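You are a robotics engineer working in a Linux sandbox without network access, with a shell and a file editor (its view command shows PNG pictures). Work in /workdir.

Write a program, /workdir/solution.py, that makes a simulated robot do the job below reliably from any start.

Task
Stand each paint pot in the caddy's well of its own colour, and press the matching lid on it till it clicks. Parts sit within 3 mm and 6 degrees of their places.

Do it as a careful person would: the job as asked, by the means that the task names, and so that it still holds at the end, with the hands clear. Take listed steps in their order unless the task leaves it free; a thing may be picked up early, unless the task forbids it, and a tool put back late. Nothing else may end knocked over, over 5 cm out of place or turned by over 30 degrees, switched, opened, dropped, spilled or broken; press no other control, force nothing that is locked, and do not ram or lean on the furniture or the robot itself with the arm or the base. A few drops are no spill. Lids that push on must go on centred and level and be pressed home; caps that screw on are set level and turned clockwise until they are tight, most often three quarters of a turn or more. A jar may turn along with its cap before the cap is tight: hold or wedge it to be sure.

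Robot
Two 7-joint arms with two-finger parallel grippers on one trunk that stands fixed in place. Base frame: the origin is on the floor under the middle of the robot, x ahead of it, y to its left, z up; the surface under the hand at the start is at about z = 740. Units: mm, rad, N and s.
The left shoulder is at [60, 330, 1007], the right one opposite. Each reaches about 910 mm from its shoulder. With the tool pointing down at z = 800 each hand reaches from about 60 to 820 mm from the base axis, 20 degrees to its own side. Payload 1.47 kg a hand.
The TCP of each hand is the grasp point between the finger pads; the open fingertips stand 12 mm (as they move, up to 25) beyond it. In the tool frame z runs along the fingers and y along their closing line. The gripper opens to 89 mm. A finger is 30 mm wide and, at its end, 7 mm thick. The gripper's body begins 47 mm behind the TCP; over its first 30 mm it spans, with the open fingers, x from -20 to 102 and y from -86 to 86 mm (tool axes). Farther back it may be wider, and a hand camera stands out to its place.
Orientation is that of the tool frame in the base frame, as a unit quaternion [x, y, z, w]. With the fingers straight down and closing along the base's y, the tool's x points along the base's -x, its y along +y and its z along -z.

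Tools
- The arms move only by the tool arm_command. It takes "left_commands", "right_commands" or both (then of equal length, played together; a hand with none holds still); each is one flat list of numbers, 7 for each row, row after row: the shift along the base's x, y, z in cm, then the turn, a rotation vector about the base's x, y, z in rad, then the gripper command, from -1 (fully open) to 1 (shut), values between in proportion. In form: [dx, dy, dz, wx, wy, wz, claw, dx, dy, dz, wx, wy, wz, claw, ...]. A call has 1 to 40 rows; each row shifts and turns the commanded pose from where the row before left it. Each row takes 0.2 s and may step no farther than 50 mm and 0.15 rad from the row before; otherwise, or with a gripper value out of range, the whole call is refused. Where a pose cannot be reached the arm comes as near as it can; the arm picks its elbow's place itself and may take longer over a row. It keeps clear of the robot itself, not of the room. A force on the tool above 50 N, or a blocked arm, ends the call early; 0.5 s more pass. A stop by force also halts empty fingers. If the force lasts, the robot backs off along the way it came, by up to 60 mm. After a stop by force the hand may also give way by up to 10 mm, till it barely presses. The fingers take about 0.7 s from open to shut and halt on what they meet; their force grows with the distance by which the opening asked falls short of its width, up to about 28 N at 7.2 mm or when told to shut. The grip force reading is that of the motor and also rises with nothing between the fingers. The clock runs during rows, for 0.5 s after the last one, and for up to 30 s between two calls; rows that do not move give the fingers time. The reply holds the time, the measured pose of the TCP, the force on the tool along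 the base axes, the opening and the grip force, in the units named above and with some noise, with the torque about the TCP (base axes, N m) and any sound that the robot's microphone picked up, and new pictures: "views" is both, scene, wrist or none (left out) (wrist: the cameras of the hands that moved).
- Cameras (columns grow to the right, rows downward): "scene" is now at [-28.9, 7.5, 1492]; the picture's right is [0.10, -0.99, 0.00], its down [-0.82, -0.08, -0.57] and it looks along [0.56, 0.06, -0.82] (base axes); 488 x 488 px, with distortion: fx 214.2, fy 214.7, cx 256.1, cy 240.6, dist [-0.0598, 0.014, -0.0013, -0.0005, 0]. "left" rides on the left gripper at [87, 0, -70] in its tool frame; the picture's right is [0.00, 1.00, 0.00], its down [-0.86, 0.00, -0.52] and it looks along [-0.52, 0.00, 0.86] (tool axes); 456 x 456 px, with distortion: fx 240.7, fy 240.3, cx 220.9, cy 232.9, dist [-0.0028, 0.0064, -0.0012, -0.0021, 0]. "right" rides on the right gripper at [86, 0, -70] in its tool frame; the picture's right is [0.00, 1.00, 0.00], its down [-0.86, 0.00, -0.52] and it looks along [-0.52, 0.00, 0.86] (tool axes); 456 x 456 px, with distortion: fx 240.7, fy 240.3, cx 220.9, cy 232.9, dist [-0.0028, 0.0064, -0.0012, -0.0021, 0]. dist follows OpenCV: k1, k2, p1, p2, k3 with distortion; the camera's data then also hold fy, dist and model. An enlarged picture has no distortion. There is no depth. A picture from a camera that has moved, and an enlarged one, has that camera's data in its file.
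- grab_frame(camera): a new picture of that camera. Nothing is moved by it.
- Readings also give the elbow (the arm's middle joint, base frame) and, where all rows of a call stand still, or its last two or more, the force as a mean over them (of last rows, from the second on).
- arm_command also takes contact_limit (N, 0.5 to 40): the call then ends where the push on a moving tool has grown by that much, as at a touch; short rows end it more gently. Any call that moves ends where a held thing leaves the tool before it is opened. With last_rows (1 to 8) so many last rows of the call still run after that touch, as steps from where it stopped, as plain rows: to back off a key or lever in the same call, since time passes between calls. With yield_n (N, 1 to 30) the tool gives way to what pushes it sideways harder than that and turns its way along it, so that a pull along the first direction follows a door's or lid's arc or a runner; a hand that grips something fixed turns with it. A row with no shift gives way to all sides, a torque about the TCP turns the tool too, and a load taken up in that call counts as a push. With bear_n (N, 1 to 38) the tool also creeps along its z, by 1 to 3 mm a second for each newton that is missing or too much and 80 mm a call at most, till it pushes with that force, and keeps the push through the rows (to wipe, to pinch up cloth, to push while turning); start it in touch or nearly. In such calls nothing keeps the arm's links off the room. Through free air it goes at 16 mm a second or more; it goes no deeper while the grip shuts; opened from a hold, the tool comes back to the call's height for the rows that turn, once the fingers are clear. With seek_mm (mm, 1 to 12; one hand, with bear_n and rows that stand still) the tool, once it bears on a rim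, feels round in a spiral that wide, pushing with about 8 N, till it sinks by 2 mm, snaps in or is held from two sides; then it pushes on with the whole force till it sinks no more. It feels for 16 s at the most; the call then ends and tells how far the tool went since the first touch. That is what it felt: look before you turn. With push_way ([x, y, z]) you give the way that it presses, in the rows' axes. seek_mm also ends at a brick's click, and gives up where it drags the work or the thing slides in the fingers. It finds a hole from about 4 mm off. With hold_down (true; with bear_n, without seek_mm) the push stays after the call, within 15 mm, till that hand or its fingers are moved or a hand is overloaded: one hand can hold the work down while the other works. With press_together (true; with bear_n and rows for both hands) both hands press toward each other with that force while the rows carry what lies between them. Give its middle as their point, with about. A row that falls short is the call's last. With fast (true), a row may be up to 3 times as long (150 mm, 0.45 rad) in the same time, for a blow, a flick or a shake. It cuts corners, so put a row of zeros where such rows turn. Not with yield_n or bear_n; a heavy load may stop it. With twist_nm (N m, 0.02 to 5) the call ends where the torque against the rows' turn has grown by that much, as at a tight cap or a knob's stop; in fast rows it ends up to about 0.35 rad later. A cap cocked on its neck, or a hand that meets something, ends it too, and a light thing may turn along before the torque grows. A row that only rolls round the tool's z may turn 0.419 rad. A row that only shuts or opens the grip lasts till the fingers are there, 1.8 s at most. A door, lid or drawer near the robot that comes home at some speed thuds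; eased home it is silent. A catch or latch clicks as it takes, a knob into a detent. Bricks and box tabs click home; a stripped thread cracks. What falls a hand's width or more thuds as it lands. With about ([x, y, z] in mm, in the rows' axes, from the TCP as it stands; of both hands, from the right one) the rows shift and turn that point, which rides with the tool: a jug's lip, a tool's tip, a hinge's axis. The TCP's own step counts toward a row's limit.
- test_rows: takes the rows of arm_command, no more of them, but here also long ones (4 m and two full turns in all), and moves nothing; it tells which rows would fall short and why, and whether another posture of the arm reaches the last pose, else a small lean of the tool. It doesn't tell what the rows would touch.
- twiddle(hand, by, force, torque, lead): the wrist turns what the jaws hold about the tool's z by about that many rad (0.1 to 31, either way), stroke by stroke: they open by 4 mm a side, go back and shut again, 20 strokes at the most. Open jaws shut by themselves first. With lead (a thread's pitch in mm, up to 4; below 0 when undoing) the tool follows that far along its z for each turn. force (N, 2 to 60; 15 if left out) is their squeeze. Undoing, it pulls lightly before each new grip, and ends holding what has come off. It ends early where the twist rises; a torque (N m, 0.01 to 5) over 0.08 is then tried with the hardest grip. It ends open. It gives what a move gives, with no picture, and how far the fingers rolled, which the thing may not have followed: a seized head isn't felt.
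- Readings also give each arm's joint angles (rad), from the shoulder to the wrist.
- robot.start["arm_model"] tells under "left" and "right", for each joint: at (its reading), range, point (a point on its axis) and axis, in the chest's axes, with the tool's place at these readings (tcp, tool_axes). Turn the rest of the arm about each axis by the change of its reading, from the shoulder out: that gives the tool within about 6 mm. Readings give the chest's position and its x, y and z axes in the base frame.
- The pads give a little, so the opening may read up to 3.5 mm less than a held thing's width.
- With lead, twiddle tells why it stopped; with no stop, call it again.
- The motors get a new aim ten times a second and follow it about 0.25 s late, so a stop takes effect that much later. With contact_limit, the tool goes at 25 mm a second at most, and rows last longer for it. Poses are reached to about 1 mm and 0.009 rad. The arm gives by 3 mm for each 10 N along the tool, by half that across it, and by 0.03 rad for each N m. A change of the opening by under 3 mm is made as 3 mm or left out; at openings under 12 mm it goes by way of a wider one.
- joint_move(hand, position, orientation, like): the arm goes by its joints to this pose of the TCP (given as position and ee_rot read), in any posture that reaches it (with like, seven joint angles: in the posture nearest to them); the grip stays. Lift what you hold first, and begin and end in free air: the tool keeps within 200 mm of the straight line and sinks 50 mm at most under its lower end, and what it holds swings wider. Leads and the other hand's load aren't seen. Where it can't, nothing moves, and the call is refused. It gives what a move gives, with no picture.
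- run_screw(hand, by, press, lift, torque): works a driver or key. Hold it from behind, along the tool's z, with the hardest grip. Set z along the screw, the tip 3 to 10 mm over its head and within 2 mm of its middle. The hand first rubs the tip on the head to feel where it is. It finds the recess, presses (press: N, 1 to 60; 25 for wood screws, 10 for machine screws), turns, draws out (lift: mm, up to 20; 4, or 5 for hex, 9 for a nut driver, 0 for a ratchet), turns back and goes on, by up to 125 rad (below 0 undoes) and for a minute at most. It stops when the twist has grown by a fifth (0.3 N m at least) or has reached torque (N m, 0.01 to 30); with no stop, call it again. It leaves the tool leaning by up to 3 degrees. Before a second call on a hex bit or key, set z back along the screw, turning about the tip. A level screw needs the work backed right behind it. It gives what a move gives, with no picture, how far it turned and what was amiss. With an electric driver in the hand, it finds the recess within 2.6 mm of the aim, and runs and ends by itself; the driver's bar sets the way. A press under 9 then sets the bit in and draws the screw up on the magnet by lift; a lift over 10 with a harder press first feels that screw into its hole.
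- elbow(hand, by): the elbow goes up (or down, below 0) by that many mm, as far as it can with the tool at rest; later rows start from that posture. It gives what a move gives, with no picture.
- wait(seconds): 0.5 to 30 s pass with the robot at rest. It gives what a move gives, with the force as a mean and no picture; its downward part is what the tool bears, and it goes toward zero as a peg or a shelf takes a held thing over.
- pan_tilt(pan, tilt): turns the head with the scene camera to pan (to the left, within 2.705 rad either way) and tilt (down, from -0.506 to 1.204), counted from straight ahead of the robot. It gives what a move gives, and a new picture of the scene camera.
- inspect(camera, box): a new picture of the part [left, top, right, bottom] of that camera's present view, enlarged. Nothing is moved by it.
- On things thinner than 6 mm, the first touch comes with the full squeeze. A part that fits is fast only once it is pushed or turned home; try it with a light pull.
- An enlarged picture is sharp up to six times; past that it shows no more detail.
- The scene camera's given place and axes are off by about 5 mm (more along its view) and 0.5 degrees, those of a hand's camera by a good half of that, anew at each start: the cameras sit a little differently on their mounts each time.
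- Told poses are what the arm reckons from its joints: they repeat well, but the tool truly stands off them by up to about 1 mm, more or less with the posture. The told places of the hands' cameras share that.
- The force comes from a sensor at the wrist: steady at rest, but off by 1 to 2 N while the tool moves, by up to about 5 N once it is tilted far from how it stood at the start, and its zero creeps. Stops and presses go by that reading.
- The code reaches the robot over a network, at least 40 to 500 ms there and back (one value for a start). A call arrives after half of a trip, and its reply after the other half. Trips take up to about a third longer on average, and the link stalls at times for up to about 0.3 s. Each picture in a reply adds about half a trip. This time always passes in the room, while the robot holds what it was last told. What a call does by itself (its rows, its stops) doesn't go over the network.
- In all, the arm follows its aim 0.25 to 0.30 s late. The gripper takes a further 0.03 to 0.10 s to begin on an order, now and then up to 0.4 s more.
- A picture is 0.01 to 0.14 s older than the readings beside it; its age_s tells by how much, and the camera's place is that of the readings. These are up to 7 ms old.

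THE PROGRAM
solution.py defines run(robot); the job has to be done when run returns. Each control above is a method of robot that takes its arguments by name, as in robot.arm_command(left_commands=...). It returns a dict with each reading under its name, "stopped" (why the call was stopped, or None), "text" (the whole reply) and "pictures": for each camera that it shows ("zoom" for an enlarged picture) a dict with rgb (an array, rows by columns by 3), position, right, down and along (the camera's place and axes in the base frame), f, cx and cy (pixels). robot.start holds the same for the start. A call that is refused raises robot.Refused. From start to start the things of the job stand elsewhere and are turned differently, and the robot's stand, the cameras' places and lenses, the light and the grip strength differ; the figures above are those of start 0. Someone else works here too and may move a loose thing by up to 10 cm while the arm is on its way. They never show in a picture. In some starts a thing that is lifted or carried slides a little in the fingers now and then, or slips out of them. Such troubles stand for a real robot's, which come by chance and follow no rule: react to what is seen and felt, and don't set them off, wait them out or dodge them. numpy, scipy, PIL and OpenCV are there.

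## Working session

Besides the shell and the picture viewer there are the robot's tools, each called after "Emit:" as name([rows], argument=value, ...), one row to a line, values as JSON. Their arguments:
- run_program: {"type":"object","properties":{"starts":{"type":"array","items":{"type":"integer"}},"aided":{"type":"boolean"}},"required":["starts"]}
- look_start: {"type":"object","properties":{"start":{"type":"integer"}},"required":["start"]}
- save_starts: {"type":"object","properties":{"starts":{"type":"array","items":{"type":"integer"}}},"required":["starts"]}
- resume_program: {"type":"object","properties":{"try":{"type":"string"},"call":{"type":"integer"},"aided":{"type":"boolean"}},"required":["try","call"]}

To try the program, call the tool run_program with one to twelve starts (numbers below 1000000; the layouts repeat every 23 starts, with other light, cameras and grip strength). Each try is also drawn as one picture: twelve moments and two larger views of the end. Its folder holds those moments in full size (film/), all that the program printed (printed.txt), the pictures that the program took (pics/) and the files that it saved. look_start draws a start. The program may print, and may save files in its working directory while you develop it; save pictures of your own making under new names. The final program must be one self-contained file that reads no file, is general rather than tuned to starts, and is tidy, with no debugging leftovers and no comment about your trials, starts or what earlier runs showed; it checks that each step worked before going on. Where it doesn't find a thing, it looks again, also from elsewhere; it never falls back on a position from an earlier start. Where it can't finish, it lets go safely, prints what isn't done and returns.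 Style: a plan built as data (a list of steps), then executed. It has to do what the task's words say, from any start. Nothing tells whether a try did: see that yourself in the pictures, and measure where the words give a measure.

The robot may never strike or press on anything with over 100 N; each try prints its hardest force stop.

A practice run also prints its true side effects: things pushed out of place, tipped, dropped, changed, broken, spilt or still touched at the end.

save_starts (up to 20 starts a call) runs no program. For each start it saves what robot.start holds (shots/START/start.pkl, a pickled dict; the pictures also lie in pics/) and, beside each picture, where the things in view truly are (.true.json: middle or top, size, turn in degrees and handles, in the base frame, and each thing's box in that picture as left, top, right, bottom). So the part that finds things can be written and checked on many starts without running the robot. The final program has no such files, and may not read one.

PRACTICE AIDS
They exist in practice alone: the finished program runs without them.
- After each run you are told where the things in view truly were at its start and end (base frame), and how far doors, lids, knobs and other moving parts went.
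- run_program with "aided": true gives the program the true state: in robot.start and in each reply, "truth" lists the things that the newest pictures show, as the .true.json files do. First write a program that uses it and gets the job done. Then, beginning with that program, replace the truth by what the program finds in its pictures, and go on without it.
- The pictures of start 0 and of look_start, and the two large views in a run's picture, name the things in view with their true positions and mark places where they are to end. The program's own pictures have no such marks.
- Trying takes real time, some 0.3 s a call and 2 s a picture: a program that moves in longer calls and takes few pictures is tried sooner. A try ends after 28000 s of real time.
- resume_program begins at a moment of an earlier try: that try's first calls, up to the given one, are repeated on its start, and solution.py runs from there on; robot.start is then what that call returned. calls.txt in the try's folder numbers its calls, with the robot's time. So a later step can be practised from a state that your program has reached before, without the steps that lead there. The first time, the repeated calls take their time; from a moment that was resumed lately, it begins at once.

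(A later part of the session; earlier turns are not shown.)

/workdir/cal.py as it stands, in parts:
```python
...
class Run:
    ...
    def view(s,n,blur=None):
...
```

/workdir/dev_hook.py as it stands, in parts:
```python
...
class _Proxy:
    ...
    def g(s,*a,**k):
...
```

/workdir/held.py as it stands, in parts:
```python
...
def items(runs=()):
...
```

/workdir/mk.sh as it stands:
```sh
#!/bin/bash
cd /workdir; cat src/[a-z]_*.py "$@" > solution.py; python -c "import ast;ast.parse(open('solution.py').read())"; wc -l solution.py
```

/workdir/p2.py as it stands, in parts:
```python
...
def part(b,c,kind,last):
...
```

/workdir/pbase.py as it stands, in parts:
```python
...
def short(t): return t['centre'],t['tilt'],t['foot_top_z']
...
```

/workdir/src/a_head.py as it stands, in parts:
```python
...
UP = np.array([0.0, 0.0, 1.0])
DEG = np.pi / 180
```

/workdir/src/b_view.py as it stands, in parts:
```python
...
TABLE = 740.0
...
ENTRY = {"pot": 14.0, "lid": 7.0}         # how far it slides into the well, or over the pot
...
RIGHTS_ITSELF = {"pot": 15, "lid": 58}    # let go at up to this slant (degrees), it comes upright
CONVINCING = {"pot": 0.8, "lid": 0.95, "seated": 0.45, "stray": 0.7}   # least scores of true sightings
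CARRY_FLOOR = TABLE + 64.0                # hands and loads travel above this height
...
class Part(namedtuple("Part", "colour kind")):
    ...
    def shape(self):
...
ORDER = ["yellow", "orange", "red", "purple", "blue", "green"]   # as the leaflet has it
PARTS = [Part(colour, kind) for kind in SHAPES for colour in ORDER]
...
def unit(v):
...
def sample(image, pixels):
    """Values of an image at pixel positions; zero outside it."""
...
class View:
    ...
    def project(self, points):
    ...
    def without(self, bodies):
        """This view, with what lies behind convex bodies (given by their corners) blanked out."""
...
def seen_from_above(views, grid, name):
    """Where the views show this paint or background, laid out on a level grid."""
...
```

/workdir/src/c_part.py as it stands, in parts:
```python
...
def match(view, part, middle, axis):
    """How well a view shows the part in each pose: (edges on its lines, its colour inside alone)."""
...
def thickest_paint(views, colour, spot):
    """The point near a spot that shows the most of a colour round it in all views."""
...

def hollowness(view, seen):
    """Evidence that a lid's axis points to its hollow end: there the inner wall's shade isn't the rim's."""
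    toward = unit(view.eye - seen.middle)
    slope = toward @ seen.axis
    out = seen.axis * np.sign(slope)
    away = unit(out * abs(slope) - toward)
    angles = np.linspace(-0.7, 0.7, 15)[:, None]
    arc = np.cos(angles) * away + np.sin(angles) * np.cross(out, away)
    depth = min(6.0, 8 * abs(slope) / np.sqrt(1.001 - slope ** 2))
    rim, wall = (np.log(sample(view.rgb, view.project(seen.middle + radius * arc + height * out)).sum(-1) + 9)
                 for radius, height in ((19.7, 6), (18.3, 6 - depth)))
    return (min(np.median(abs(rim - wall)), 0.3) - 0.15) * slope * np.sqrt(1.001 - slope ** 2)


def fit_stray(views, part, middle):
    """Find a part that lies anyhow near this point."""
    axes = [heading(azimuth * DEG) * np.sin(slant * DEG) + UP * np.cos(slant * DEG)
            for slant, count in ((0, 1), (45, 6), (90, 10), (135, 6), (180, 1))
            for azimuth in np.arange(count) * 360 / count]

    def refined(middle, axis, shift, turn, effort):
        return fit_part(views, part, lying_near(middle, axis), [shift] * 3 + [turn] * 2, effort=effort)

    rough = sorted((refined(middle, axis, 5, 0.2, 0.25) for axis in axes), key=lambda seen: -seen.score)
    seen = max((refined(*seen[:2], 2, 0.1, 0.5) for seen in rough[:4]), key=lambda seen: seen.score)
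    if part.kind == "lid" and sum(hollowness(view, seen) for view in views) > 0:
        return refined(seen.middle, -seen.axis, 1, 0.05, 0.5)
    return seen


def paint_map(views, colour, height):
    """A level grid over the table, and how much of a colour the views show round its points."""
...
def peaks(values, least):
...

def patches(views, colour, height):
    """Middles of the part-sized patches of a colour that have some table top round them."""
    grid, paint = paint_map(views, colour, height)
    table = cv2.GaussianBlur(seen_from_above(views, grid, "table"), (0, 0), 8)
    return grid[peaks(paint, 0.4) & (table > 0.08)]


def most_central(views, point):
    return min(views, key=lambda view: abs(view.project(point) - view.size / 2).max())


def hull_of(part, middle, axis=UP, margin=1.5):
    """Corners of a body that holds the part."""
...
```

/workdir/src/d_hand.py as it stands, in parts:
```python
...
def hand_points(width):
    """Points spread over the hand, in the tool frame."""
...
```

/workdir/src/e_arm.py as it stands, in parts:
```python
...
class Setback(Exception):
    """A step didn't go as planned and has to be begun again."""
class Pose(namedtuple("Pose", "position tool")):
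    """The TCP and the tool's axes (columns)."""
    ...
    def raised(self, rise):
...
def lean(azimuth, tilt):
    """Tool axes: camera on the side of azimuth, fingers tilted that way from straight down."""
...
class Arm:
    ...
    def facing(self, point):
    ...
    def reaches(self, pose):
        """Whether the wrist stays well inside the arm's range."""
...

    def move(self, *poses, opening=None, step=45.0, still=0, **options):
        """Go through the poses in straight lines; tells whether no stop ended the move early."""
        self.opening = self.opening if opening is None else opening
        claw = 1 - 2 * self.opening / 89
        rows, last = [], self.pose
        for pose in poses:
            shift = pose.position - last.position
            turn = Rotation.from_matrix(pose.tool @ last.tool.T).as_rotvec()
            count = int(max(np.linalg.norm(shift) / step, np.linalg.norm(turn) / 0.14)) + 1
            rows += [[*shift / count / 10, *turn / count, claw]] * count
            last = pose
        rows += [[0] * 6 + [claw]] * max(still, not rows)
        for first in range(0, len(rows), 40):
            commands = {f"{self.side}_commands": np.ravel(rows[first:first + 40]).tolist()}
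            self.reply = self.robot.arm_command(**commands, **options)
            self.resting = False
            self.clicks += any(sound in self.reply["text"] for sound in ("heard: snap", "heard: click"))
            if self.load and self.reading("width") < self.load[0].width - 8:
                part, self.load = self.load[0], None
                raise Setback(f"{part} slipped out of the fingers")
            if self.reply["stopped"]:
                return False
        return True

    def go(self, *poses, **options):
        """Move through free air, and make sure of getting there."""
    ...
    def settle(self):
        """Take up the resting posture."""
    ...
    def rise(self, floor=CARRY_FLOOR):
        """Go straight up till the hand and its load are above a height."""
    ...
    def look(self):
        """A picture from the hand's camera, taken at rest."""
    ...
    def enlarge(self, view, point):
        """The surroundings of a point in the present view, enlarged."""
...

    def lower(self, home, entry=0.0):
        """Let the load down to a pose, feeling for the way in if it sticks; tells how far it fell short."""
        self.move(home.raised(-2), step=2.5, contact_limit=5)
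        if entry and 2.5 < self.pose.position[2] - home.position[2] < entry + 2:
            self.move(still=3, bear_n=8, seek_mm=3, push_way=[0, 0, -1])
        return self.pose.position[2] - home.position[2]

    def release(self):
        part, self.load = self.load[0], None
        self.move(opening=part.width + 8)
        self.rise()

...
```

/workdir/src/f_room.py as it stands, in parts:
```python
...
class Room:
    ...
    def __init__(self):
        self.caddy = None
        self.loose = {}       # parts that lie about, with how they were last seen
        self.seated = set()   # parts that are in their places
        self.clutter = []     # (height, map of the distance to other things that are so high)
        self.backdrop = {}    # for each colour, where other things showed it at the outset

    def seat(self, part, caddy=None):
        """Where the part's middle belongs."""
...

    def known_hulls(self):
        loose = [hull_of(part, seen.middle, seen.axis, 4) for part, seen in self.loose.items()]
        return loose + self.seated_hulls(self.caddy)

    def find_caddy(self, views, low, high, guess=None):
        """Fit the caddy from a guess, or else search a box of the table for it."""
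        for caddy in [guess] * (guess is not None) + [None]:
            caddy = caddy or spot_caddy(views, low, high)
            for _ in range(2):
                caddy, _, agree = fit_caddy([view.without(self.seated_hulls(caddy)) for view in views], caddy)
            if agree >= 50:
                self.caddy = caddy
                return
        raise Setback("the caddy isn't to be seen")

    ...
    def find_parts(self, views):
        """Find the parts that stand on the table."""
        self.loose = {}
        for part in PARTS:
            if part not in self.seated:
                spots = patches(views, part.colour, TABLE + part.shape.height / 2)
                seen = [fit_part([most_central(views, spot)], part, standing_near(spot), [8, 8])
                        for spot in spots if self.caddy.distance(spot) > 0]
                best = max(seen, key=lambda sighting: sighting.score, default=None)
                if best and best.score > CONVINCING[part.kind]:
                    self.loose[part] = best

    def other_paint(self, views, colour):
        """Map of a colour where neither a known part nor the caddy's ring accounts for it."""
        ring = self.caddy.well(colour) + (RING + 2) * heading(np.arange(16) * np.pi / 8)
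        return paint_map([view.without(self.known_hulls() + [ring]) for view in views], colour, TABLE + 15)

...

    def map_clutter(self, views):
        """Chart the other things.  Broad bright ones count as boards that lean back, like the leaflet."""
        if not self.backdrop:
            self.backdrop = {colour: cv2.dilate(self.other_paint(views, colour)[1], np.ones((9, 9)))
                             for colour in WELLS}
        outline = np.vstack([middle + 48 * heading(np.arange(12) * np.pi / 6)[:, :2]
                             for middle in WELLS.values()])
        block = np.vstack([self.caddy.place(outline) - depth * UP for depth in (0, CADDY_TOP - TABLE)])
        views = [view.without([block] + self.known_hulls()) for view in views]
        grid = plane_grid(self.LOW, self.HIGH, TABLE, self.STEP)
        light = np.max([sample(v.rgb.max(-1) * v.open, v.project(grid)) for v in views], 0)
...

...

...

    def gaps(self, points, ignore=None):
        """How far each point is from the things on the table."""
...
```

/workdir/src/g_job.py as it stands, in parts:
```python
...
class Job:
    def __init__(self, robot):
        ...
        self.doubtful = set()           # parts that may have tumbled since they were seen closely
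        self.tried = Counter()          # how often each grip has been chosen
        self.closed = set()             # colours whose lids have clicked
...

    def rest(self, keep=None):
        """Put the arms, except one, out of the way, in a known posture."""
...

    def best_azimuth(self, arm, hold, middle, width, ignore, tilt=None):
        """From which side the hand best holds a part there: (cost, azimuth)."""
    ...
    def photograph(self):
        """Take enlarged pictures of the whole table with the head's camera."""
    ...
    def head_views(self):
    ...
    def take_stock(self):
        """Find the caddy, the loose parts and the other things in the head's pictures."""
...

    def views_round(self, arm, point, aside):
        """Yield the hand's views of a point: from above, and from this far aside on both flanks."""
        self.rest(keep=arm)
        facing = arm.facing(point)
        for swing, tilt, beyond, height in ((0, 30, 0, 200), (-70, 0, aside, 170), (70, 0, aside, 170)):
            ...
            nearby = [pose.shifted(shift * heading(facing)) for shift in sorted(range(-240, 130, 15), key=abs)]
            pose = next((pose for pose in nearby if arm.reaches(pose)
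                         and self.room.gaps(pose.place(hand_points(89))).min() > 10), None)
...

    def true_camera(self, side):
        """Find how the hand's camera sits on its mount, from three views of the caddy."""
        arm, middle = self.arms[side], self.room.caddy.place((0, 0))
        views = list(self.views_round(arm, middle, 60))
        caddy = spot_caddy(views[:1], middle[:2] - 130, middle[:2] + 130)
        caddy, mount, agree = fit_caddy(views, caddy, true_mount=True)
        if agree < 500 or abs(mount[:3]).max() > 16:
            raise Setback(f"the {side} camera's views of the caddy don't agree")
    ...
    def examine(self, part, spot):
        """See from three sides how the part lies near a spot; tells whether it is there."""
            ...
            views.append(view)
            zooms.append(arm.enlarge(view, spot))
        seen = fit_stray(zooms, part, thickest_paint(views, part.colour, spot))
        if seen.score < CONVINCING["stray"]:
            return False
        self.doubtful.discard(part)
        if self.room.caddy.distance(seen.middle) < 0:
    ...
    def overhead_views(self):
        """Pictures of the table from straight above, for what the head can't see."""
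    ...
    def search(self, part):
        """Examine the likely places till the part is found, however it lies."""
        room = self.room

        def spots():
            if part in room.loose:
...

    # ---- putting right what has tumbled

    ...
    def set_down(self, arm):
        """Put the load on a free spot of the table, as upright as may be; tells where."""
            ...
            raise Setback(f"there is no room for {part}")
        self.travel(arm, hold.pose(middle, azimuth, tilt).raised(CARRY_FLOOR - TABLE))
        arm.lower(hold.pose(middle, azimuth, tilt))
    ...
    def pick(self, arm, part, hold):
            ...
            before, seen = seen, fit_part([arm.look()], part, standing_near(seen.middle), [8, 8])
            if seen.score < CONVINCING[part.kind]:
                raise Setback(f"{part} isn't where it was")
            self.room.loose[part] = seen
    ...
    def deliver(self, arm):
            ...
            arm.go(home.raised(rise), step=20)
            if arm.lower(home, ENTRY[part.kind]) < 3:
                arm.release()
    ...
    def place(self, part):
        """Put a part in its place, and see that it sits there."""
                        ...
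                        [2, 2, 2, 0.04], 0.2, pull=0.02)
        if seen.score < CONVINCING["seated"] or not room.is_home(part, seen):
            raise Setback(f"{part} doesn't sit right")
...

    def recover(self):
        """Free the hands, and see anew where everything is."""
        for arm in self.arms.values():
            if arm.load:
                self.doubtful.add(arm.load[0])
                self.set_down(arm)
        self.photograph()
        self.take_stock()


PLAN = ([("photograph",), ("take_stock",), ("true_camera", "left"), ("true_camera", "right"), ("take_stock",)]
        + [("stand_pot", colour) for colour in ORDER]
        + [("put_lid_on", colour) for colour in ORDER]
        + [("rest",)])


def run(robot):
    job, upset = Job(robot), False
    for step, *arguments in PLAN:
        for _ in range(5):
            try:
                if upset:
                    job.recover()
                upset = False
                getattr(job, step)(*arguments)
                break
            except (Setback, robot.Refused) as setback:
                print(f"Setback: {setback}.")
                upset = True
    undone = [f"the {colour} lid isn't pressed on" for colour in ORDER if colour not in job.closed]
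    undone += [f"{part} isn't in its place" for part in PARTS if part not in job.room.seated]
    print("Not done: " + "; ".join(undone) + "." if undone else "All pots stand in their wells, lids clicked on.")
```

```bash
cd /workdir; python - <<'EOF'
p='src/c_part.py'; s=open(p).read()
a=s.index('def hollowness'); b=s.index('def fit_stray')
s=s[:a]+'''def hollowness(view, seen):
    """Evidence that a lid's axis points to its hollow end, where the inner wall shows another shade."""
    toward = unit(view.eye - seen.middle)
    cosine = toward @ seen.axis
    sine, out = np.sqrt(1.001 - cosine ** 2), seen.axis * np.sign(cosine)
    away, angles = unit(out * abs(cosine) - toward), np.linspace(-0.7, 0.7, 15)[:, None]
    arc = np.cos(angles) * away + np.sin(angles) * np.cross(out, away)
    width = 9.5 * sine / max(abs(cosine), 0.35)
    rim, wall, floor = (np.log(sample(view.rgb, view.project(seen.middle + 6 * out + radius * arc)).sum(-1) + 9)
                        for radius in (19.7, min(18.3 - 0.55 * width, 15.7), 13.3 - width))
    return (min(np.median(abs(wall - rim) + abs(wall - floor)), 0.8) - 0.3) * cosine * sine


'''+s[b:]
open(p,'w').write(s)
EOF
cat > x_rows.py <<'EOF'

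def run(robot):
    job=Job(robot); job.rest(); f=open('dev.txt','w')
    def test(arm,*poses):
        rows=[];last=arm.pose
        for pose in poses:
            rows+=[*(pose.position-last.position)/10,*Rotation.from_matrix(pose.tool@last.tool.T).as_rotvec(),-1]; last=pose
        return robot.test_rows(**{arm.side+'_commands':[float(x) for x in rows]})
    shown=0
    for side,sg in(('left',1),('right',-1)):
        arm=job.arms[side]
        for tilt in(-58,-42,-30,62):
          for x,y in((420,-60),(420,150),(420,350),(560,-60),(560,150),(560,350)):
            line=''
            for swing in range(-105,106,35):
                P=np.array([x,y*sg,800.]); g=Pose(P,lean(arm.facing(P)+swing*DEG,tilt*DEG)); a=(arm.angles(arm.pose)+arm.angles(g))/2
                if not arm.reaches(g): line+=' '; continue
                r=test(arm,Pose((arm.pose.position+P)/2+30*UP,lean(*a)),g.raised(60),g)
                print(side,tilt,x,y,swing,{k:v for k,v in r.items() if k!='pictures'},file=f)
                line+='.' if 'short' not in r['text'] or 'no row' in r['text'] else 'X'
            print(side,tilt,x,y,'|'+line+'|',file=f)
EOF
./mk.sh x_rows.py
```

```text
1220 solution.py
```

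Emit:
run_program(starts=[14], aided=true)

```text
start 14: the program ran to its end; ended at 21 s after 274 calls; force stops 0; side effects: none; picture: runs/016_start14/film.png
truly, at the start (base frame, mm): paint caddy middle [673.0, -96.0, 753.0], turned -86.0 degrees; red paint pot middle [497.0, -109.0, 759.0], turned -34.0 degrees; orange paint pot middle [414.0, -127.0, 759.0], turned 69.0 degrees; yellow paint pot middle [476.0, 102.0, 759.0], turned 162.0 degrees; green paint pot middle [589.0, 116.0, 759.0], turned -77.0 degrees; blue paint pot middle [761.0, 136.0, 759.0], turned 20.0 degrees; purple paint pot middle [676.0, 122.0, 759.0], turned 14.0 degrees; red pot lid middle [606.0, -381.0, 746.0], turned 124.0 degrees; orange pot lid middle [479.0, -446.0, 746.0], turned 178.0 degrees; yellow pot lid middle [371.0, -346.0, 746.0], turned -100.0 degrees; green pot lid middle [477.0, -260.0, 746.0], turned -22.0 degrees; blue pot lid middle [687.0, -332.0, 746.0], turned -41.0 degrees; purple pot lid middle [768.0, -365.0, 746.0], turned -178.0 degrees
truly, at the end (base frame, mm): paint caddy middle [673.0, -96.0, 753.0], turned -86.0 degrees; red paint pot middle [497.0, -109.0, 759.0], turned -34.0 degrees; orange paint pot middle [414.0, -127.0, 759.0], turned 69.0 degrees; yellow paint pot middle [476.0, 102.0, 759.0], turned 162.0 degrees; green paint pot middle [589.0, 116.0, 759.0], turned -77.0 degrees; blue paint pot middle [761.0, 136.0, 759.0], turned 20.0 degrees; purple paint pot middle [676.0, 122.0, 759.0], turned 14.0 degrees; red pot lid middle [606.0, -381.0, 746.0], turned 124.0 degrees; orange pot lid middle [479.0, -446.0, 746.0], turned 178.0 degrees; yellow pot lid middle [371.0, -346.0, 746.0], turned -100.0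 degrees; green pot lid middle [477.0, -260.0, 746.0], turned -22.0 degrees; blue pot lid middle [687.0, -332.0, 746.0], turned -41.0 degrees; purple pot lid middle [768.0, -365.0, 746.0], turned -178.0 degrees; pink daisy head middle [538.0, 455.0, 751.0], turned -90.0 degrees; leaf pair middle [533.0, 550.0, 746.0], turned 9.0 degrees; painted ladybird middle [537.0, 370.0, 750.0], turned -90.0 degrees
```

```bash
cd /workdir; F=runs/016_start14/dev.txt; head -1 $F | cut -c1-500; grep -v "|$" $F | cut -d' ' -f6- | sed 's/[0-9.-]\+/N/g' | sort | uniq -c | sort -rn | head -8 | cut -c1-480; grep "|$" $F | awk '{k=$1" "$2; s[k]=s[k]" "substr($0,index($0,"|"))} END{for(k in s) print k,s[k]}' | sort
```

```text
left -58 420 -60 -105 {'stopped': None, 'text': 'every row is in reach', 'every row is in reach': '', 'truth': [{'name': 'paint caddy', 'centre': [673.0, -96.0, 753.0], 'size': [291.0, 156.0, 26.0], 'yaw': -86.0, 'tilt': 0, 'foot_top_z': [740.0, 766.0]}, {'name': 'red paint pot', 'centre': [497.0, -109.0, 759.0], 'size': [36.0, 36.0, 38.0], 'yaw': -34.0, 'tilt': 0, 'foot_top_z': [740.0, 778.0]}, {'name': 'orange paint pot', 'centre': [414.0, -127.0, 759.0], 'size': [36.0, 36.0, 38.0], 'yaw': 69.
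    272 {'stopped': None, 'text': 'every row is in reach', 'every row is in reach': '', 'truth': [{'name': 'paint caddy', 'centre': [N, N, N], 'size': [N, N, N], 'yaw': N, 'tilt': N, 'foot_top_z': [N, N]}, {'name': 'red paint pot', 'centre': [N, N, N], 'size': [N, N, N], 'yaw': N, 'tilt': N, 'foot_top_z': [N, N]}, {'name': 'orange paint pot', 'centre': [N, N, N], 'size': [N, N, N], 'yaw': N, 'tilt': N, 'foot_top_z': [N, N]}, {'name': 'yellow paint pot', 'centre': [N, N, N], '
left -30  |.......| |.......| |.......| |..   ..| |.......| |.......|
left -42  |... ...| |.......| |.......| |.     .| |... ...| |.......|
left -58  |..   ..| |.......| |.......| |.     .| |..   ..| |..   ..|
left 62  |.......| |..   ..| |..   ..| | ..... | |.......| |.......|
right -30  |.......| |.......| |.......| |..   ..| |.......| |.......|
right -42  |... ...| |.......| |.......| |.     .| |... ...| |.......|
right -58  |..   ..| |.......| |.......| |.     .| |..   ..| |..   ..|
right 62  |.......| |..   ..| |..   ..| | ..... | |.......| |.......|
```

```bash
cd /workdir; cat > st.py <<'EOF'
import sys,re,glob,numpy as np
np.set_printoptions(precision=2,suppress=True,linewidth=200)
D={}
def add(k,v): D.setdefault(k,[]).append(v)
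for f in sorted(sum([glob.glob(f'/workdir/runs/{a}*/dev.txt') for a in sys.argv[1:]],[])):
    L=open(f).read().split('\n'); ctx=None; after=False; run=f.split('/')[-2]; seek=False
    for i,l in enumerate(L):
        if '== set_down' in l: ctx='down'
        if '== stand_pot' in l: ctx='pot'; after=False
        if '== put_lid' in l: ctx='lid'; after=False
        if ' GRIP ' in l: ctx='pot' if ctx in('pot',) or (ctx=='down' and last=='pot') else 'lid'; after=False
        if ctx in('pot','lid'): last=ctx
        if "['bear_n']" in l: print('seek',run,l[:150])
        if 'SHORT' in l:
            s=float(l.split()[-1]); add('short '+ctx,s); after=ctx!='down'
            if ctx!='down' and not -2<s<2: print(run,l)
        m=re.match(r'\d+ FIT the (\w+) (\w+) (\d) \[.*?\] lean (\S+) score (\S+)(?: err \[(.*?)\] (\d+))?',l)
        if m:
            k=('post ' if after else 'hand ' if m[3]=='4' else 'pick ')+m[2]; add(k+' score',float(m[5])); 
            if m[3]=='4' and float(m[4])<30: add(k+' lean',float(m[4]))
            if m[6] and float(m[5])>(.8 if m[3]=='2' else 0): add(k+' err',np.linalg.norm(np.array(m[6].split(),float)))
            after=False
        m=re.match(r'\d+ CADDY \[.*?\] (\d+) \[\]',l)
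        if m: add('agree',int(m[1]))
        m=re.match(r'\d+ CADDY \[.*?\] (\d+) \[ *-?\d',l)
        if m: add('calib',int(m[1]))
        if 'snap' in l: add('snap',float(re.search(r'F \[\S+, \S+, (\S+)\]',l)[1]))
for k,v in sorted(D.items()): v=np.sort(v); print(f'{k:16}',len(v),v[:4],np.median(v).round(2),v[-4:])
EOF
python st.py 015 014_start11
```

```text
seek 015_start13 145   l a 3 ['bear_n'] [702.8, 62.7, 800.3] F [0.3, -0.3, -0.4] w 35.6 t 315.8 ['the left tool went since the first touch: [-5.0, 1.6, -0.4]', 'stoppe
015_start13 145 SHORT 4.1
015_start14 321 SHORT -2.1
seek 015_start17 100   l a 3 ['bear_n'] [702.4, 115.4, 795.2] F [-0.5, 1.0, 0.4] w 36.0 t 220.8 ['the left tool went since the first touch: [-0.6, -0.3, -11.4]', 'stop
agree            270 [72 73 73 74] 212.5 [994 995 996 997]
calib            14 [1027 1052 1076 1080] 1091.0 [1116 1137 1205 1216]
hand lid err     52 [0.24 0.36 0.36 0.41] 1.37 [2.98 3.14 3.29 3.33]
hand lid lean    47 [0.  0.1 0.1 0.1] 0.4 [2.6 2.9 4.4 4.5]
hand lid score   52 [0.62 0.67 0.68 0.68] 0.74 [0.79 0.8  0.8  0.81]
hand pot err     50 [0.44 0.81 0.83 0.86] 1.45 [2.53 2.58 2.58 2.86]
hand pot lean    43 [0.1 0.1 0.1 0.1] 0.5 [0.9 0.9 3.  3.9]
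hand pot score   50 [0.57 0.58 0.61 0.61] 0.7 [0.78 0.79 0.8  0.82]
pick lid err     106 [0.   0.14 0.22 0.32] 1.25 [3.55 3.58 3.61 4.19]
pick lid score   106 [0.97 1.   1.   1.02] 1.12 [1.24 1.24 1.24 1.24]
pick pot err     109 [0.1  0.14 0.2  0.22] 1.3 [2.72 2.88 2.9  3.01]
pick pot score   111 [0.17 0.19 0.82 0.86] 1.03 [1.21 1.22 1.22 1.23]
post lid err     40 [0.24 0.24 0.51 0.54] 1.13 [2.52 2.58 2.73 3.07]
post lid lean    40 [0.  0.  0.  0.1] 0.9 [1.9 2.5 2.7 4.2]
post lid score   40 [0.59 0.61 0.63 0.63] 0.7 [0.76 0.78 0.78 0.79]
post pot err     43 [0.41 0.55 0.55 0.64] 1.63 [2.38 2.65 2.98 3.06]
post pot lean    43 [0.2 0.2 0.2 0.3] 2.0 [4.  4.4 4.4 4.7]
post pot score   43 [0.58 0.58 0.62 0.63] 0.69 [0.74 0.75 0.75 0.76]
short down       20 [-3.2 -1.5 -1.2 -0.8] -0.05 [0.5 0.9 1.  1.2]
short lid        40 [-2.1 -1.8 -1.5 -0.6] -0.1 [0.6 0.8 1.3 1.7]
short pot        43 [-1.3 -0.4 -0.4 -0.1] 0.5 [1.  1.5 1.5 4.1]
snap             40 [13.3 13.4 13.9 14.3] 19.25 [25.9 27.  27.4 29.6]
```

```bash
cd /workdir; sed -n '/^131 /,/^156 /p' runs/015_start13/dev.txt | cut -c1-200; sed -n '/^96 FIT/,/^103 /p' runs/015_start17/dev.txt | cut -c1-160;  sed -n '/^313 /,/^322 /p' runs/015_start13/dev.txt | cut -c1-200
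```

```text
131   l a 3  [724.3, -1.8, 830.3] F [0.1, -0.2, -0.8] w 44.3 t 279.6  
132   l a 2  [724.5, -1.9, 830.8] F [0.0, -0.4, -0.6] w 44.3 t 280.6  
132 FIT the purple pot 4 [724.6  -3.  771. ] lean 4.4 score 0.72 err [-1.4  0.   0. ] 0
132 == stand_pot blue
132 GRIP left 20
133   l a 8  [822.3, 321.4, 844.2] F [-0.1, -0.6, -0.4] w 51.1 t 284.9  
134   l a 2  [822.2, 322.8, 842.4] F [0.1, -0.5, -0.3] w 51.1 t 286.7  
134 FIT the blue pot 2 [829.6 323.8 759. ] lean 0.0 score 1.06 err [-0.4 -0.2  0. ] 0
135   l a 6 ['contact_limit'] [828.4, 324.1, 814.2] F [-0.1, -0.3, -0.4] w 51.1 t 288.8  
136   l a 2  [828.4, 324.1, 814.5] F [-0.2, -0.2, -0.2] w 51.1 t 289.8  
136 FIT the blue pot 2 [829.7 323.6 759. ] lean 0.0 score 1.07 err [-0.3 -0.4  0. ] 0
137   l a 6 ['contact_limit'] [830.4, 322.9, 785.7] F [0.1, -0.3, 0.1] w 51.1 t 291.9  
138   l a 1  [829.9, 323.2, 784.5] F [0.0, -0.5, -0.3] w 35.6 t 293.7  
139   l a 5  [829.0, 323.4, 849.0] F [0.2, -0.2, -1.5] w 35.6 t 295.3  
140   l a 12  [675.7, 73.6, 849.2] F [0.1, -0.3, -0.9] w 35.6 t 298.4  
141   l a 2  [675.7, 73.9, 849.0] F [0.0, -0.3, -0.8] w 35.6 t 299.4  
142 FIT the blue pot 4 [675.4  73.6 823.8] lean 0.5 score 0.74 err [-0.6 -0.4  0.8] 0
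142 CADDY [617.   49.8 355.6] 125 []
142 CADDY [617.   49.8 355.6] 126 []
143   l a 2  [708.0, 60.9, 847.8] F [-0.2, -0.2, -0.8] w 35.6 t 301.6  
144   l a 22 ['contact_limit'] [708.0, 61.1, 800.7] F [0.0, -0.6, -0.3] w 35.6 t 306.8 ['stopped in row 22 (left hand): the force on the tool changed by as much as was asked; the commanded pose now l'
145   l a 3 ['bear_n'] [702.8, 62.7, 800.3] F [0.3, -0.3, -0.4] w 35.6 t 315.8 ['the left tool went since the first touch: [-5.0, 1.6, -0.4]', 'stopped in row 3 (left hand): it sank and bears again, o
145 SHORT 4.1
146   l a 4  [702.9, 62.5, 848.0] F [0.2, -0.5, -1.3] w 35.6 t 317.3  
147   l a 2  [675.2, 74.5, 848.4] F [-0.1, -0.3, -1.0] w 35.6 t 318.5  
148   l a 2  [675.5, 74.6, 848.5] F [0.0, -0.7, -0.9] w 35.6 t 319.5  
149 FIT the blue pot 4 [675.2  74.4 819.8] lean 0.8 score 0.72 err [-0.8 -0.6  0.8] 1
149 CADDY [613.1  50.2 356.1] 118 []
149 CADDY [613.2  50.1 356.2] 120 []
150   l a 2  [703.7, 62.5, 851.3] F [-0.2, -0.8, -1.0] w 35.6 t 321.7  
151   l a 22 ['contact_limit'] [704.5, 62.4, 800.3] F [0.1, -0.6, 0.1] w 35.6 t 326.8  
151 SHORT 0.6
152   l a 1  [704.6, 62.8, 798.8] F [0.0, -0.5, -0.3] w 44.3 t 327.8  
153   l a 3  [703.5, 62.5, 831.2] F [-0.1, -0.5, -0.9] w 44.3 t 329.0  
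154   l a 2  [704.2, 62.7, 831.8] F [0.0, -0.4, -0.5] w 44.3 t 330.0  
154 FIT the blue pot 4 [703.4  62.7 770.9] lean 2.3 score 0.72 err [-1.6 -0.3 -0.1] 0
154 == stand_pot green
154 GRIP left 5
155   l a 4  [620.9, -88.7, 839.3] F [0.5, -0.1, -0.8] w 51.1 t 332.9  
156   l a 2  [620.8, -89.3, 839.3] F [-0.1, -0.1, -0.7] w 51.1 t 333.9  
313 STRAY the orange lid [403. 157. 758.] [400.5 158.3 745.7] slant 1.2 score 1.06 err [-0.5 -0.7 -0.3] 0
313 GRIP left 0
314   l a 10  [400.0, 158.4, 837.3] F [-0.1, -0.1, -0.5] w 58.3 t 659.1  
315   l a 2  [400.1, 158.4, 837.5] F [0.1, -0.1, -0.6] w 58.3 t 660.1  
315 FIT the orange lid 2 [401.4 159.3 746. ] lean 0.0 score 1.15 err [0.4 0.3 0. ] 0
316   l a 11 ['contact_limit'] [401.7, 159.8, 782.9] F [-0.2, -0.1, -0.6] w 58.3 t 663.1  
317   l a 2  [401.6, 159.8, 783.0] F [0.0, 0.1, -0.6] w 58.3 t 664.1  
317 FIT the orange lid 2 [401.1 158.3 746. ] lean 0.0 score 1.10 err [ 0.1 -0.7  0. ] 0
318   l a 4 ['contact_limit'] [401.6, 158.3, 765.8] F [-0.2, -0.2, -0.5] w 58.3 t 665.8  
319   l a 1  [401.5, 158.3, 765.9] F [-0.5, -0.2, -0.5] w 41.9 t 667.3  
320   l a 5  [400.9, 158.0, 830.2] F [-0.3, 0.1, -0.7] w 41.9 t 668.9  
321   l a 6  [462.9, 113.0, 829.9] F [-0.4, -0.2, -0.7] w 0.0 t 670.3 ['stopped in row 5 (left hand): the held thing left the tool; the commanded pose is now the measured one'] 
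321 SETBACK the orange lid slipped out of the fingers
321 == recover
322   l a 10  [330.6, 477.8, 950.0] F [-0.3, -0.1, -0.7] w 0.0 t 673.8  
```

```bash
cd /workdir; python - <<'EOF'
def sub(p,a,b):
    s=open(p).read(); assert a in s,(p,a); open(p,'w').write(s.replace(a,b))
def between(p,a,b,new):
    s=open(p).read(); i=s.index(a); j=s.index(b,i) if b else len(s); open(p,'w').write(s[:i]+new+s[j:])
B,C,E,F,G='src/b_view.py','src/c_part.py','src/e_arm.py','src/f_room.py','src/g_job.py'
between(B,'CONVINCING =','CARRY_FLOOR','''CONVINCING = {"pot": 0.8, "lid": 0.95}    # the least score of a sighting by the head
CLOSE_UP = {"pot": 0.65, "lid": 0.8}      # the same for a hand's camera
''')
between(C,'def patches','def most_central','''def patches(views, colour, height, backdrop):
    """Middles of the part-sized patches of a colour that have some table top round them."""
    grid, paint = paint_map(views, colour, height)
    table = cv2.GaussianBlur(seen_from_above(views, grid, "table"), (0, 0), 8)
    return grid[peaks(paint, 0.4) & (table > 0.08) & (backdrop < 0.4)]


''')
between(E,'    def move(self','        for first in range','''    def rows_through(self, poses, step, turn_step):
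        rows, last = [], self.pose
        for pose in poses:
            shift = pose.position - last.position
            turn = Rotation.from_matrix(pose.tool @ last.tool.T).as_rotvec()
            count = int(max(np.linalg.norm(shift) / step, np.linalg.norm(turn) / turn_step)) + 1
            rows += [[*shift / count / 10, *turn / count, 1 - 2 * self.opening / 89]] * count
            last = pose
        return rows

    def can_go(self, *poses):
        """Whether the arm gets through these poses from its present posture."""
        commands = {f"{self.side}_commands": np.ravel(self.rows_through(poses, 400, 1)).tolist()}
        return "every row is in reach" in self.robot.test_rows(**commands)["text"]

    def move(self, *poses, opening=None, step=45.0, still=0, **options):
        """Go through the poses in straight lines; tells whether no stop ended the move early."""
        self.opening = self.opening if opening is None else opening
        rows = self.rows_through(poses, step, 0.14)
        rows += [[0] * 6 + [1 - 2 * self.opening / 89]] * max(still, not rows)
''')
between(E,'    def lower(self','    def release','''    def lower(self, home, entry=0.0):
        """Let the load down to a pose, feeling for the way in if it sticks; tells how far it fell short."""
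        self.move(home.raised(-6), step=2.5, contact_limit=5)
        if entry and entry / 2 < self.pose.position[2] - home.position[2] < entry + 4:
            self.move(still=3, bear_n=8, seek_mm=3, push_way=[0, 0, -1])
        return self.pose.position[2] - home.position[2]

''')
sub(F,'''        self.backdrop = {}    # for each colour, where other things showed it at the outset''','''        self.backdrop = dict.fromkeys(ORDER, 0.0)   # maps of where other things show each colour''')
between(F,'    def known_hulls','    def find_caddy','''    def known_hulls(self, colours=ORDER):
        hulls = {part: hull_of(part, seen.middle, seen.axis, 4) for part, seen in self.loose.items()}
        hulls.update({part: hull_of(part, self.seat(part), UP, 4) for part in self.seated})
        return [hull for part, hull in hulls.items() if part.colour in colours]

''')
sub(F,'patches(views, part.colour, TABLE + part.shape.height / 2)','patches(views, part.colour, TABLE + part.shape.height / 2, self.backdrop[part.colour])')
between(F,'        return paint_map([view','    def map_clutter','''        known = self.known_hulls([colour]) + [ring]
        return paint_map([view.without(known) for view in views], colour, TABLE + 15)

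    def map_backdrop(self, views):
        self.backdrop = {colour: cv2.dilate(self.other_paint(views, colour)[1], np.ones((9, 9)))
                         for colour in ORDER}

    def likely_spots(self, views, part, near):
        """Where a part may lie that was lost near a point, the likeliest first."""
        grid, paint = self.other_paint(views, part.colour)
        news = paint - 0.8 * self.backdrop[part.colour]
        found = peaks(news, 0.12)
        spots = [*zip(news[found], grid[found]), (0.3, self.seat(part))]
        spots.sort(key=lambda spot: np.linalg.norm(spot[1] - near) / 1000 - spot[0])
        return [spot for _, spot in spots]

''')
between(F,'        if not self.backdrop:','        outline =','')
sub(G,'''        self.tried = Counter()''','''        self.mishap_at = np.zeros(3)    # where the working hand was at the last setback
        self.tried = Counter()''')
between(G,'    def rest(self','    def best_azimuth','''    def route(self, arm, goal):
        """Poses on a way above the things on the table that keeps off the tall ones."""
        start, points = arm.pose, arm.points()
        first, last = arm.angles(start), arm.angles(goal)

        def on_way(share, detour):
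            position = start.position + share * (goal.position - start.position)
            return Pose(position + detour * (1 - abs(2 * share - 1)), lean(*first + share * (last - first)))

        def risk(detour):
            swept = np.vstack([on_way(share, detour).place(points) for share in np.arange(0.1, 1, 0.1)])
            return max(6 - self.room.gaps(swept).min(), 0) + np.linalg.norm(detour) / 100

        detours = [np.array([-back, 0, up]) for back in (0, 50, 120) for up in (0, 10, 60)]
        return on_way(0.5, min(detours, key=risk)), goal

    def withdraw(self, arm):
        """Put an arm out of the way, in a known posture."""
        arm.rise()
        if self.room.caddy and arm.can_go(*(way := self.route(arm, arm.rest))):
            arm.go(*way)
        else:
            arm.rise(CARRY_FLOOR + 55)
        arm.settle()

    def rest(self, keep=None):
        """Withdraw both arms, or all but one."""
        for arm in self.arms.values():
            if arm is not keep and not arm.resting:
                self.withdraw(arm)

    def travel(self, arm, goal, **options):
        """Go to a pose above the things on the table, if need be by way of the resting posture."""
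        self.rest(keep=arm)
        arm.rise()
        if not arm.can_go(*self.route(arm, goal)):
            self.withdraw(arm)
        arm.go(*self.route(arm, goal), step=25 if arm.load else 45, **options)

''')
s=open(G).read(); i=s.index('    def best_azimuth'); s=s[:i]+s[i:].replace('            self.rest(keep=arm)\n','').replace('        self.rest(keep=arm)\n',''); open(G,'w').write(s)
between(G,'            pose = next((pose','    def true_camera','''            for pose in nearby:
                if arm.reaches(pose) and self.room.gaps(pose.place(hand_points(89))).min() > 10:
                    self.travel(arm, pose, opening=89)
                    yield arm.look()
                    break

''')
sub(G,'''        views = list(self.views_round(arm, middle, 60))
''','''        views = list(self.views_round(arm, middle, 60))
        if len(views) < 2:
            raise Setback(f"the {side} hand can't get views of the caddy")
''')
sub(G,'''    def views_round''','''    def note_backdrop(self):
        """Remember where other things show the paints' colours, so as not to take them for parts."""
        self.room.map_backdrop(self.head_views())

    def views_round''')
sub(G,'''            zooms.append(arm.enlarge(view, spot))
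        seen = fit_stray(zooms, part, thickest_paint(views, part.colour, spot))
        if seen.score < CONVINCING["stray"]:
            return False
''','''            middle = thickest_paint(views, part.colour, spot)
            zooms.append(arm.enlarge(view, middle))
        if len(views) < 2 or (seen := fit_stray(zooms, part, middle)).score < CLOSE_UP[part.kind]:
            return False
''')
between(G,'        room = self.room\n\n        def spots','    # ---- putting right','''        room, examined = self.room, []

        def spots():
            if part in room.loose:
                yield room.loose.pop(part).middle
            yield from room.likely_spots(self.head_views(), part, self.mishap_at)[:3]
            yield from room.likely_spots(self.overhead_views(), part, self.mishap_at)[:4]

        for spot in spots():
            if all(np.linalg.norm((spot - other)[:2]) > 30 for other in examined):
                examined.append(spot)
                if self.examine(part, spot):
                    room.map_clutter(self.head_views())
                    return
        raise Setback(f"{part} isn't to be seen")

''')
sub(G,'''            if seen.score < CONVINCING[part.kind]:
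                raise Setback(f"{part} isn't where it was")''','''            if seen.score < CLOSE_UP[part.kind]:
                raise Setback(f"{part} isn't where it was")''')
sub(G,'if arm.lower(home, ENTRY[part.kind]) < 3:','if -5 < arm.lower(home, ENTRY[part.kind]) < ENTRY[part.kind] / 2:')
sub(G,'if seen.score < CONVINCING["seated"] or','if seen.score < 0.45 or')
between(G,'    def recover','PLAN =','''    def recover(self):
        """Free the hands, and see anew where everything is."""
        for arm in self.arms.values():
            if not arm.resting:
                self.mishap_at = arm.pose.position
            if arm.load:
                self.withdraw(arm)
                self.set_down(arm)
        self.photograph()
        self.take_stock()

    def leave(self):
        """Put down on the spot whatever is still held, and take the hands away."""
        for arm in self.arms.values():
            if arm.load:
                arm.lower(arm.pose.raised(TABLE - arm.pose.position[2]))
                arm.release()
        self.rest()


''')
between(G,'PLAN =',None,'''PLAN = ([("photograph",), ("take_stock",), ("true_camera", "left"), ("true_camera", "right"),
         ("take_stock",), ("note_backdrop",)]
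        + [("stand_pot", colour) for colour in ORDER]
        + [("put_lid_on", colour) for colour in ORDER]
        + [("leave",)])
ATTEMPTS = 5


def run(robot):
    job, upset = Job(robot), False
    for step, *arguments in PLAN:
        for attempt in range(ATTEMPTS):
            try:
                if upset and (step != "leave" or attempt == 0):
                    job.recover()
                upset = False
                getattr(job, step)(*arguments)
                break
            except (Setback, robot.Refused) as setback:
                print(f"Setback: {setback}.")
                upset = True
    undone = [f"{part} isn't in its place" for part in PARTS if part not in job.room.seated]
    undone += [f"the {colour} lid isn't pressed on" for colour in ORDER if colour not in job.closed]
    print(f"Not done: {'; '.join(undone)}." if undone else "All pots stand in their wells, lids clicked on.")
''')
EOF
sed -n '/def true_camera/,/def overhead/p' src/g_job.py; grep -n "rest(" src/g_job.py
```

```text
    def true_camera(self, side):
        """Find how the hand's camera sits on its mount, from three views of the caddy."""
        arm, middle = self.arms[side], self.room.caddy.place((0, 0))
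        views = list(self.views_round(arm, middle, 60))
        if len(views) < 2:
            raise Setback(f"the {side} hand can't get views of the caddy")
        caddy = spot_caddy(views[:1], middle[:2] - 130, middle[:2] + 130)
        caddy, mount, agree = fit_caddy(views, caddy, true_mount=True)
        if agree < 500 or abs(mount[:3]).max() > 16:
            raise Setback(f"the {side} camera's views of the caddy don't agree")
        arm.mount = mount
        offset = caddy.place((0, 0)) - middle
        if np.linalg.norm(offset) < 30:
            self.head_shift += offset
        self.room.caddy = caddy

    def examine(self, part, spot):
        """See from three sides how the part lies near a spot; tells whether it is there."""
        arm, views, zooms = self.nearer_arm(spot), [], []
        for view in self.views_round(arm, spot, 100):
            views.append(view)
            middle = thickest_paint(views, part.colour, spot)
            zooms.append(arm.enlarge(view, middle))
        if len(views) < 2 or (seen := fit_stray(zooms, part, middle)).score < CLOSE_UP[part.kind]:
            return False
        self.doubtful.discard(part)
        if self.room.caddy.distance(seen.middle) < 0:
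            self.room.follow_caddy(views)
        if self.room.is_home(part, seen):
            self.room.seated.add(part)
        else:
            self.room.loose[part] = seen
        return True

    def overhead_views(self):
44:    def rest(self, keep=None):
52:        self.rest(keep=arm)
76:        self.rest()
366:        self.rest()
```

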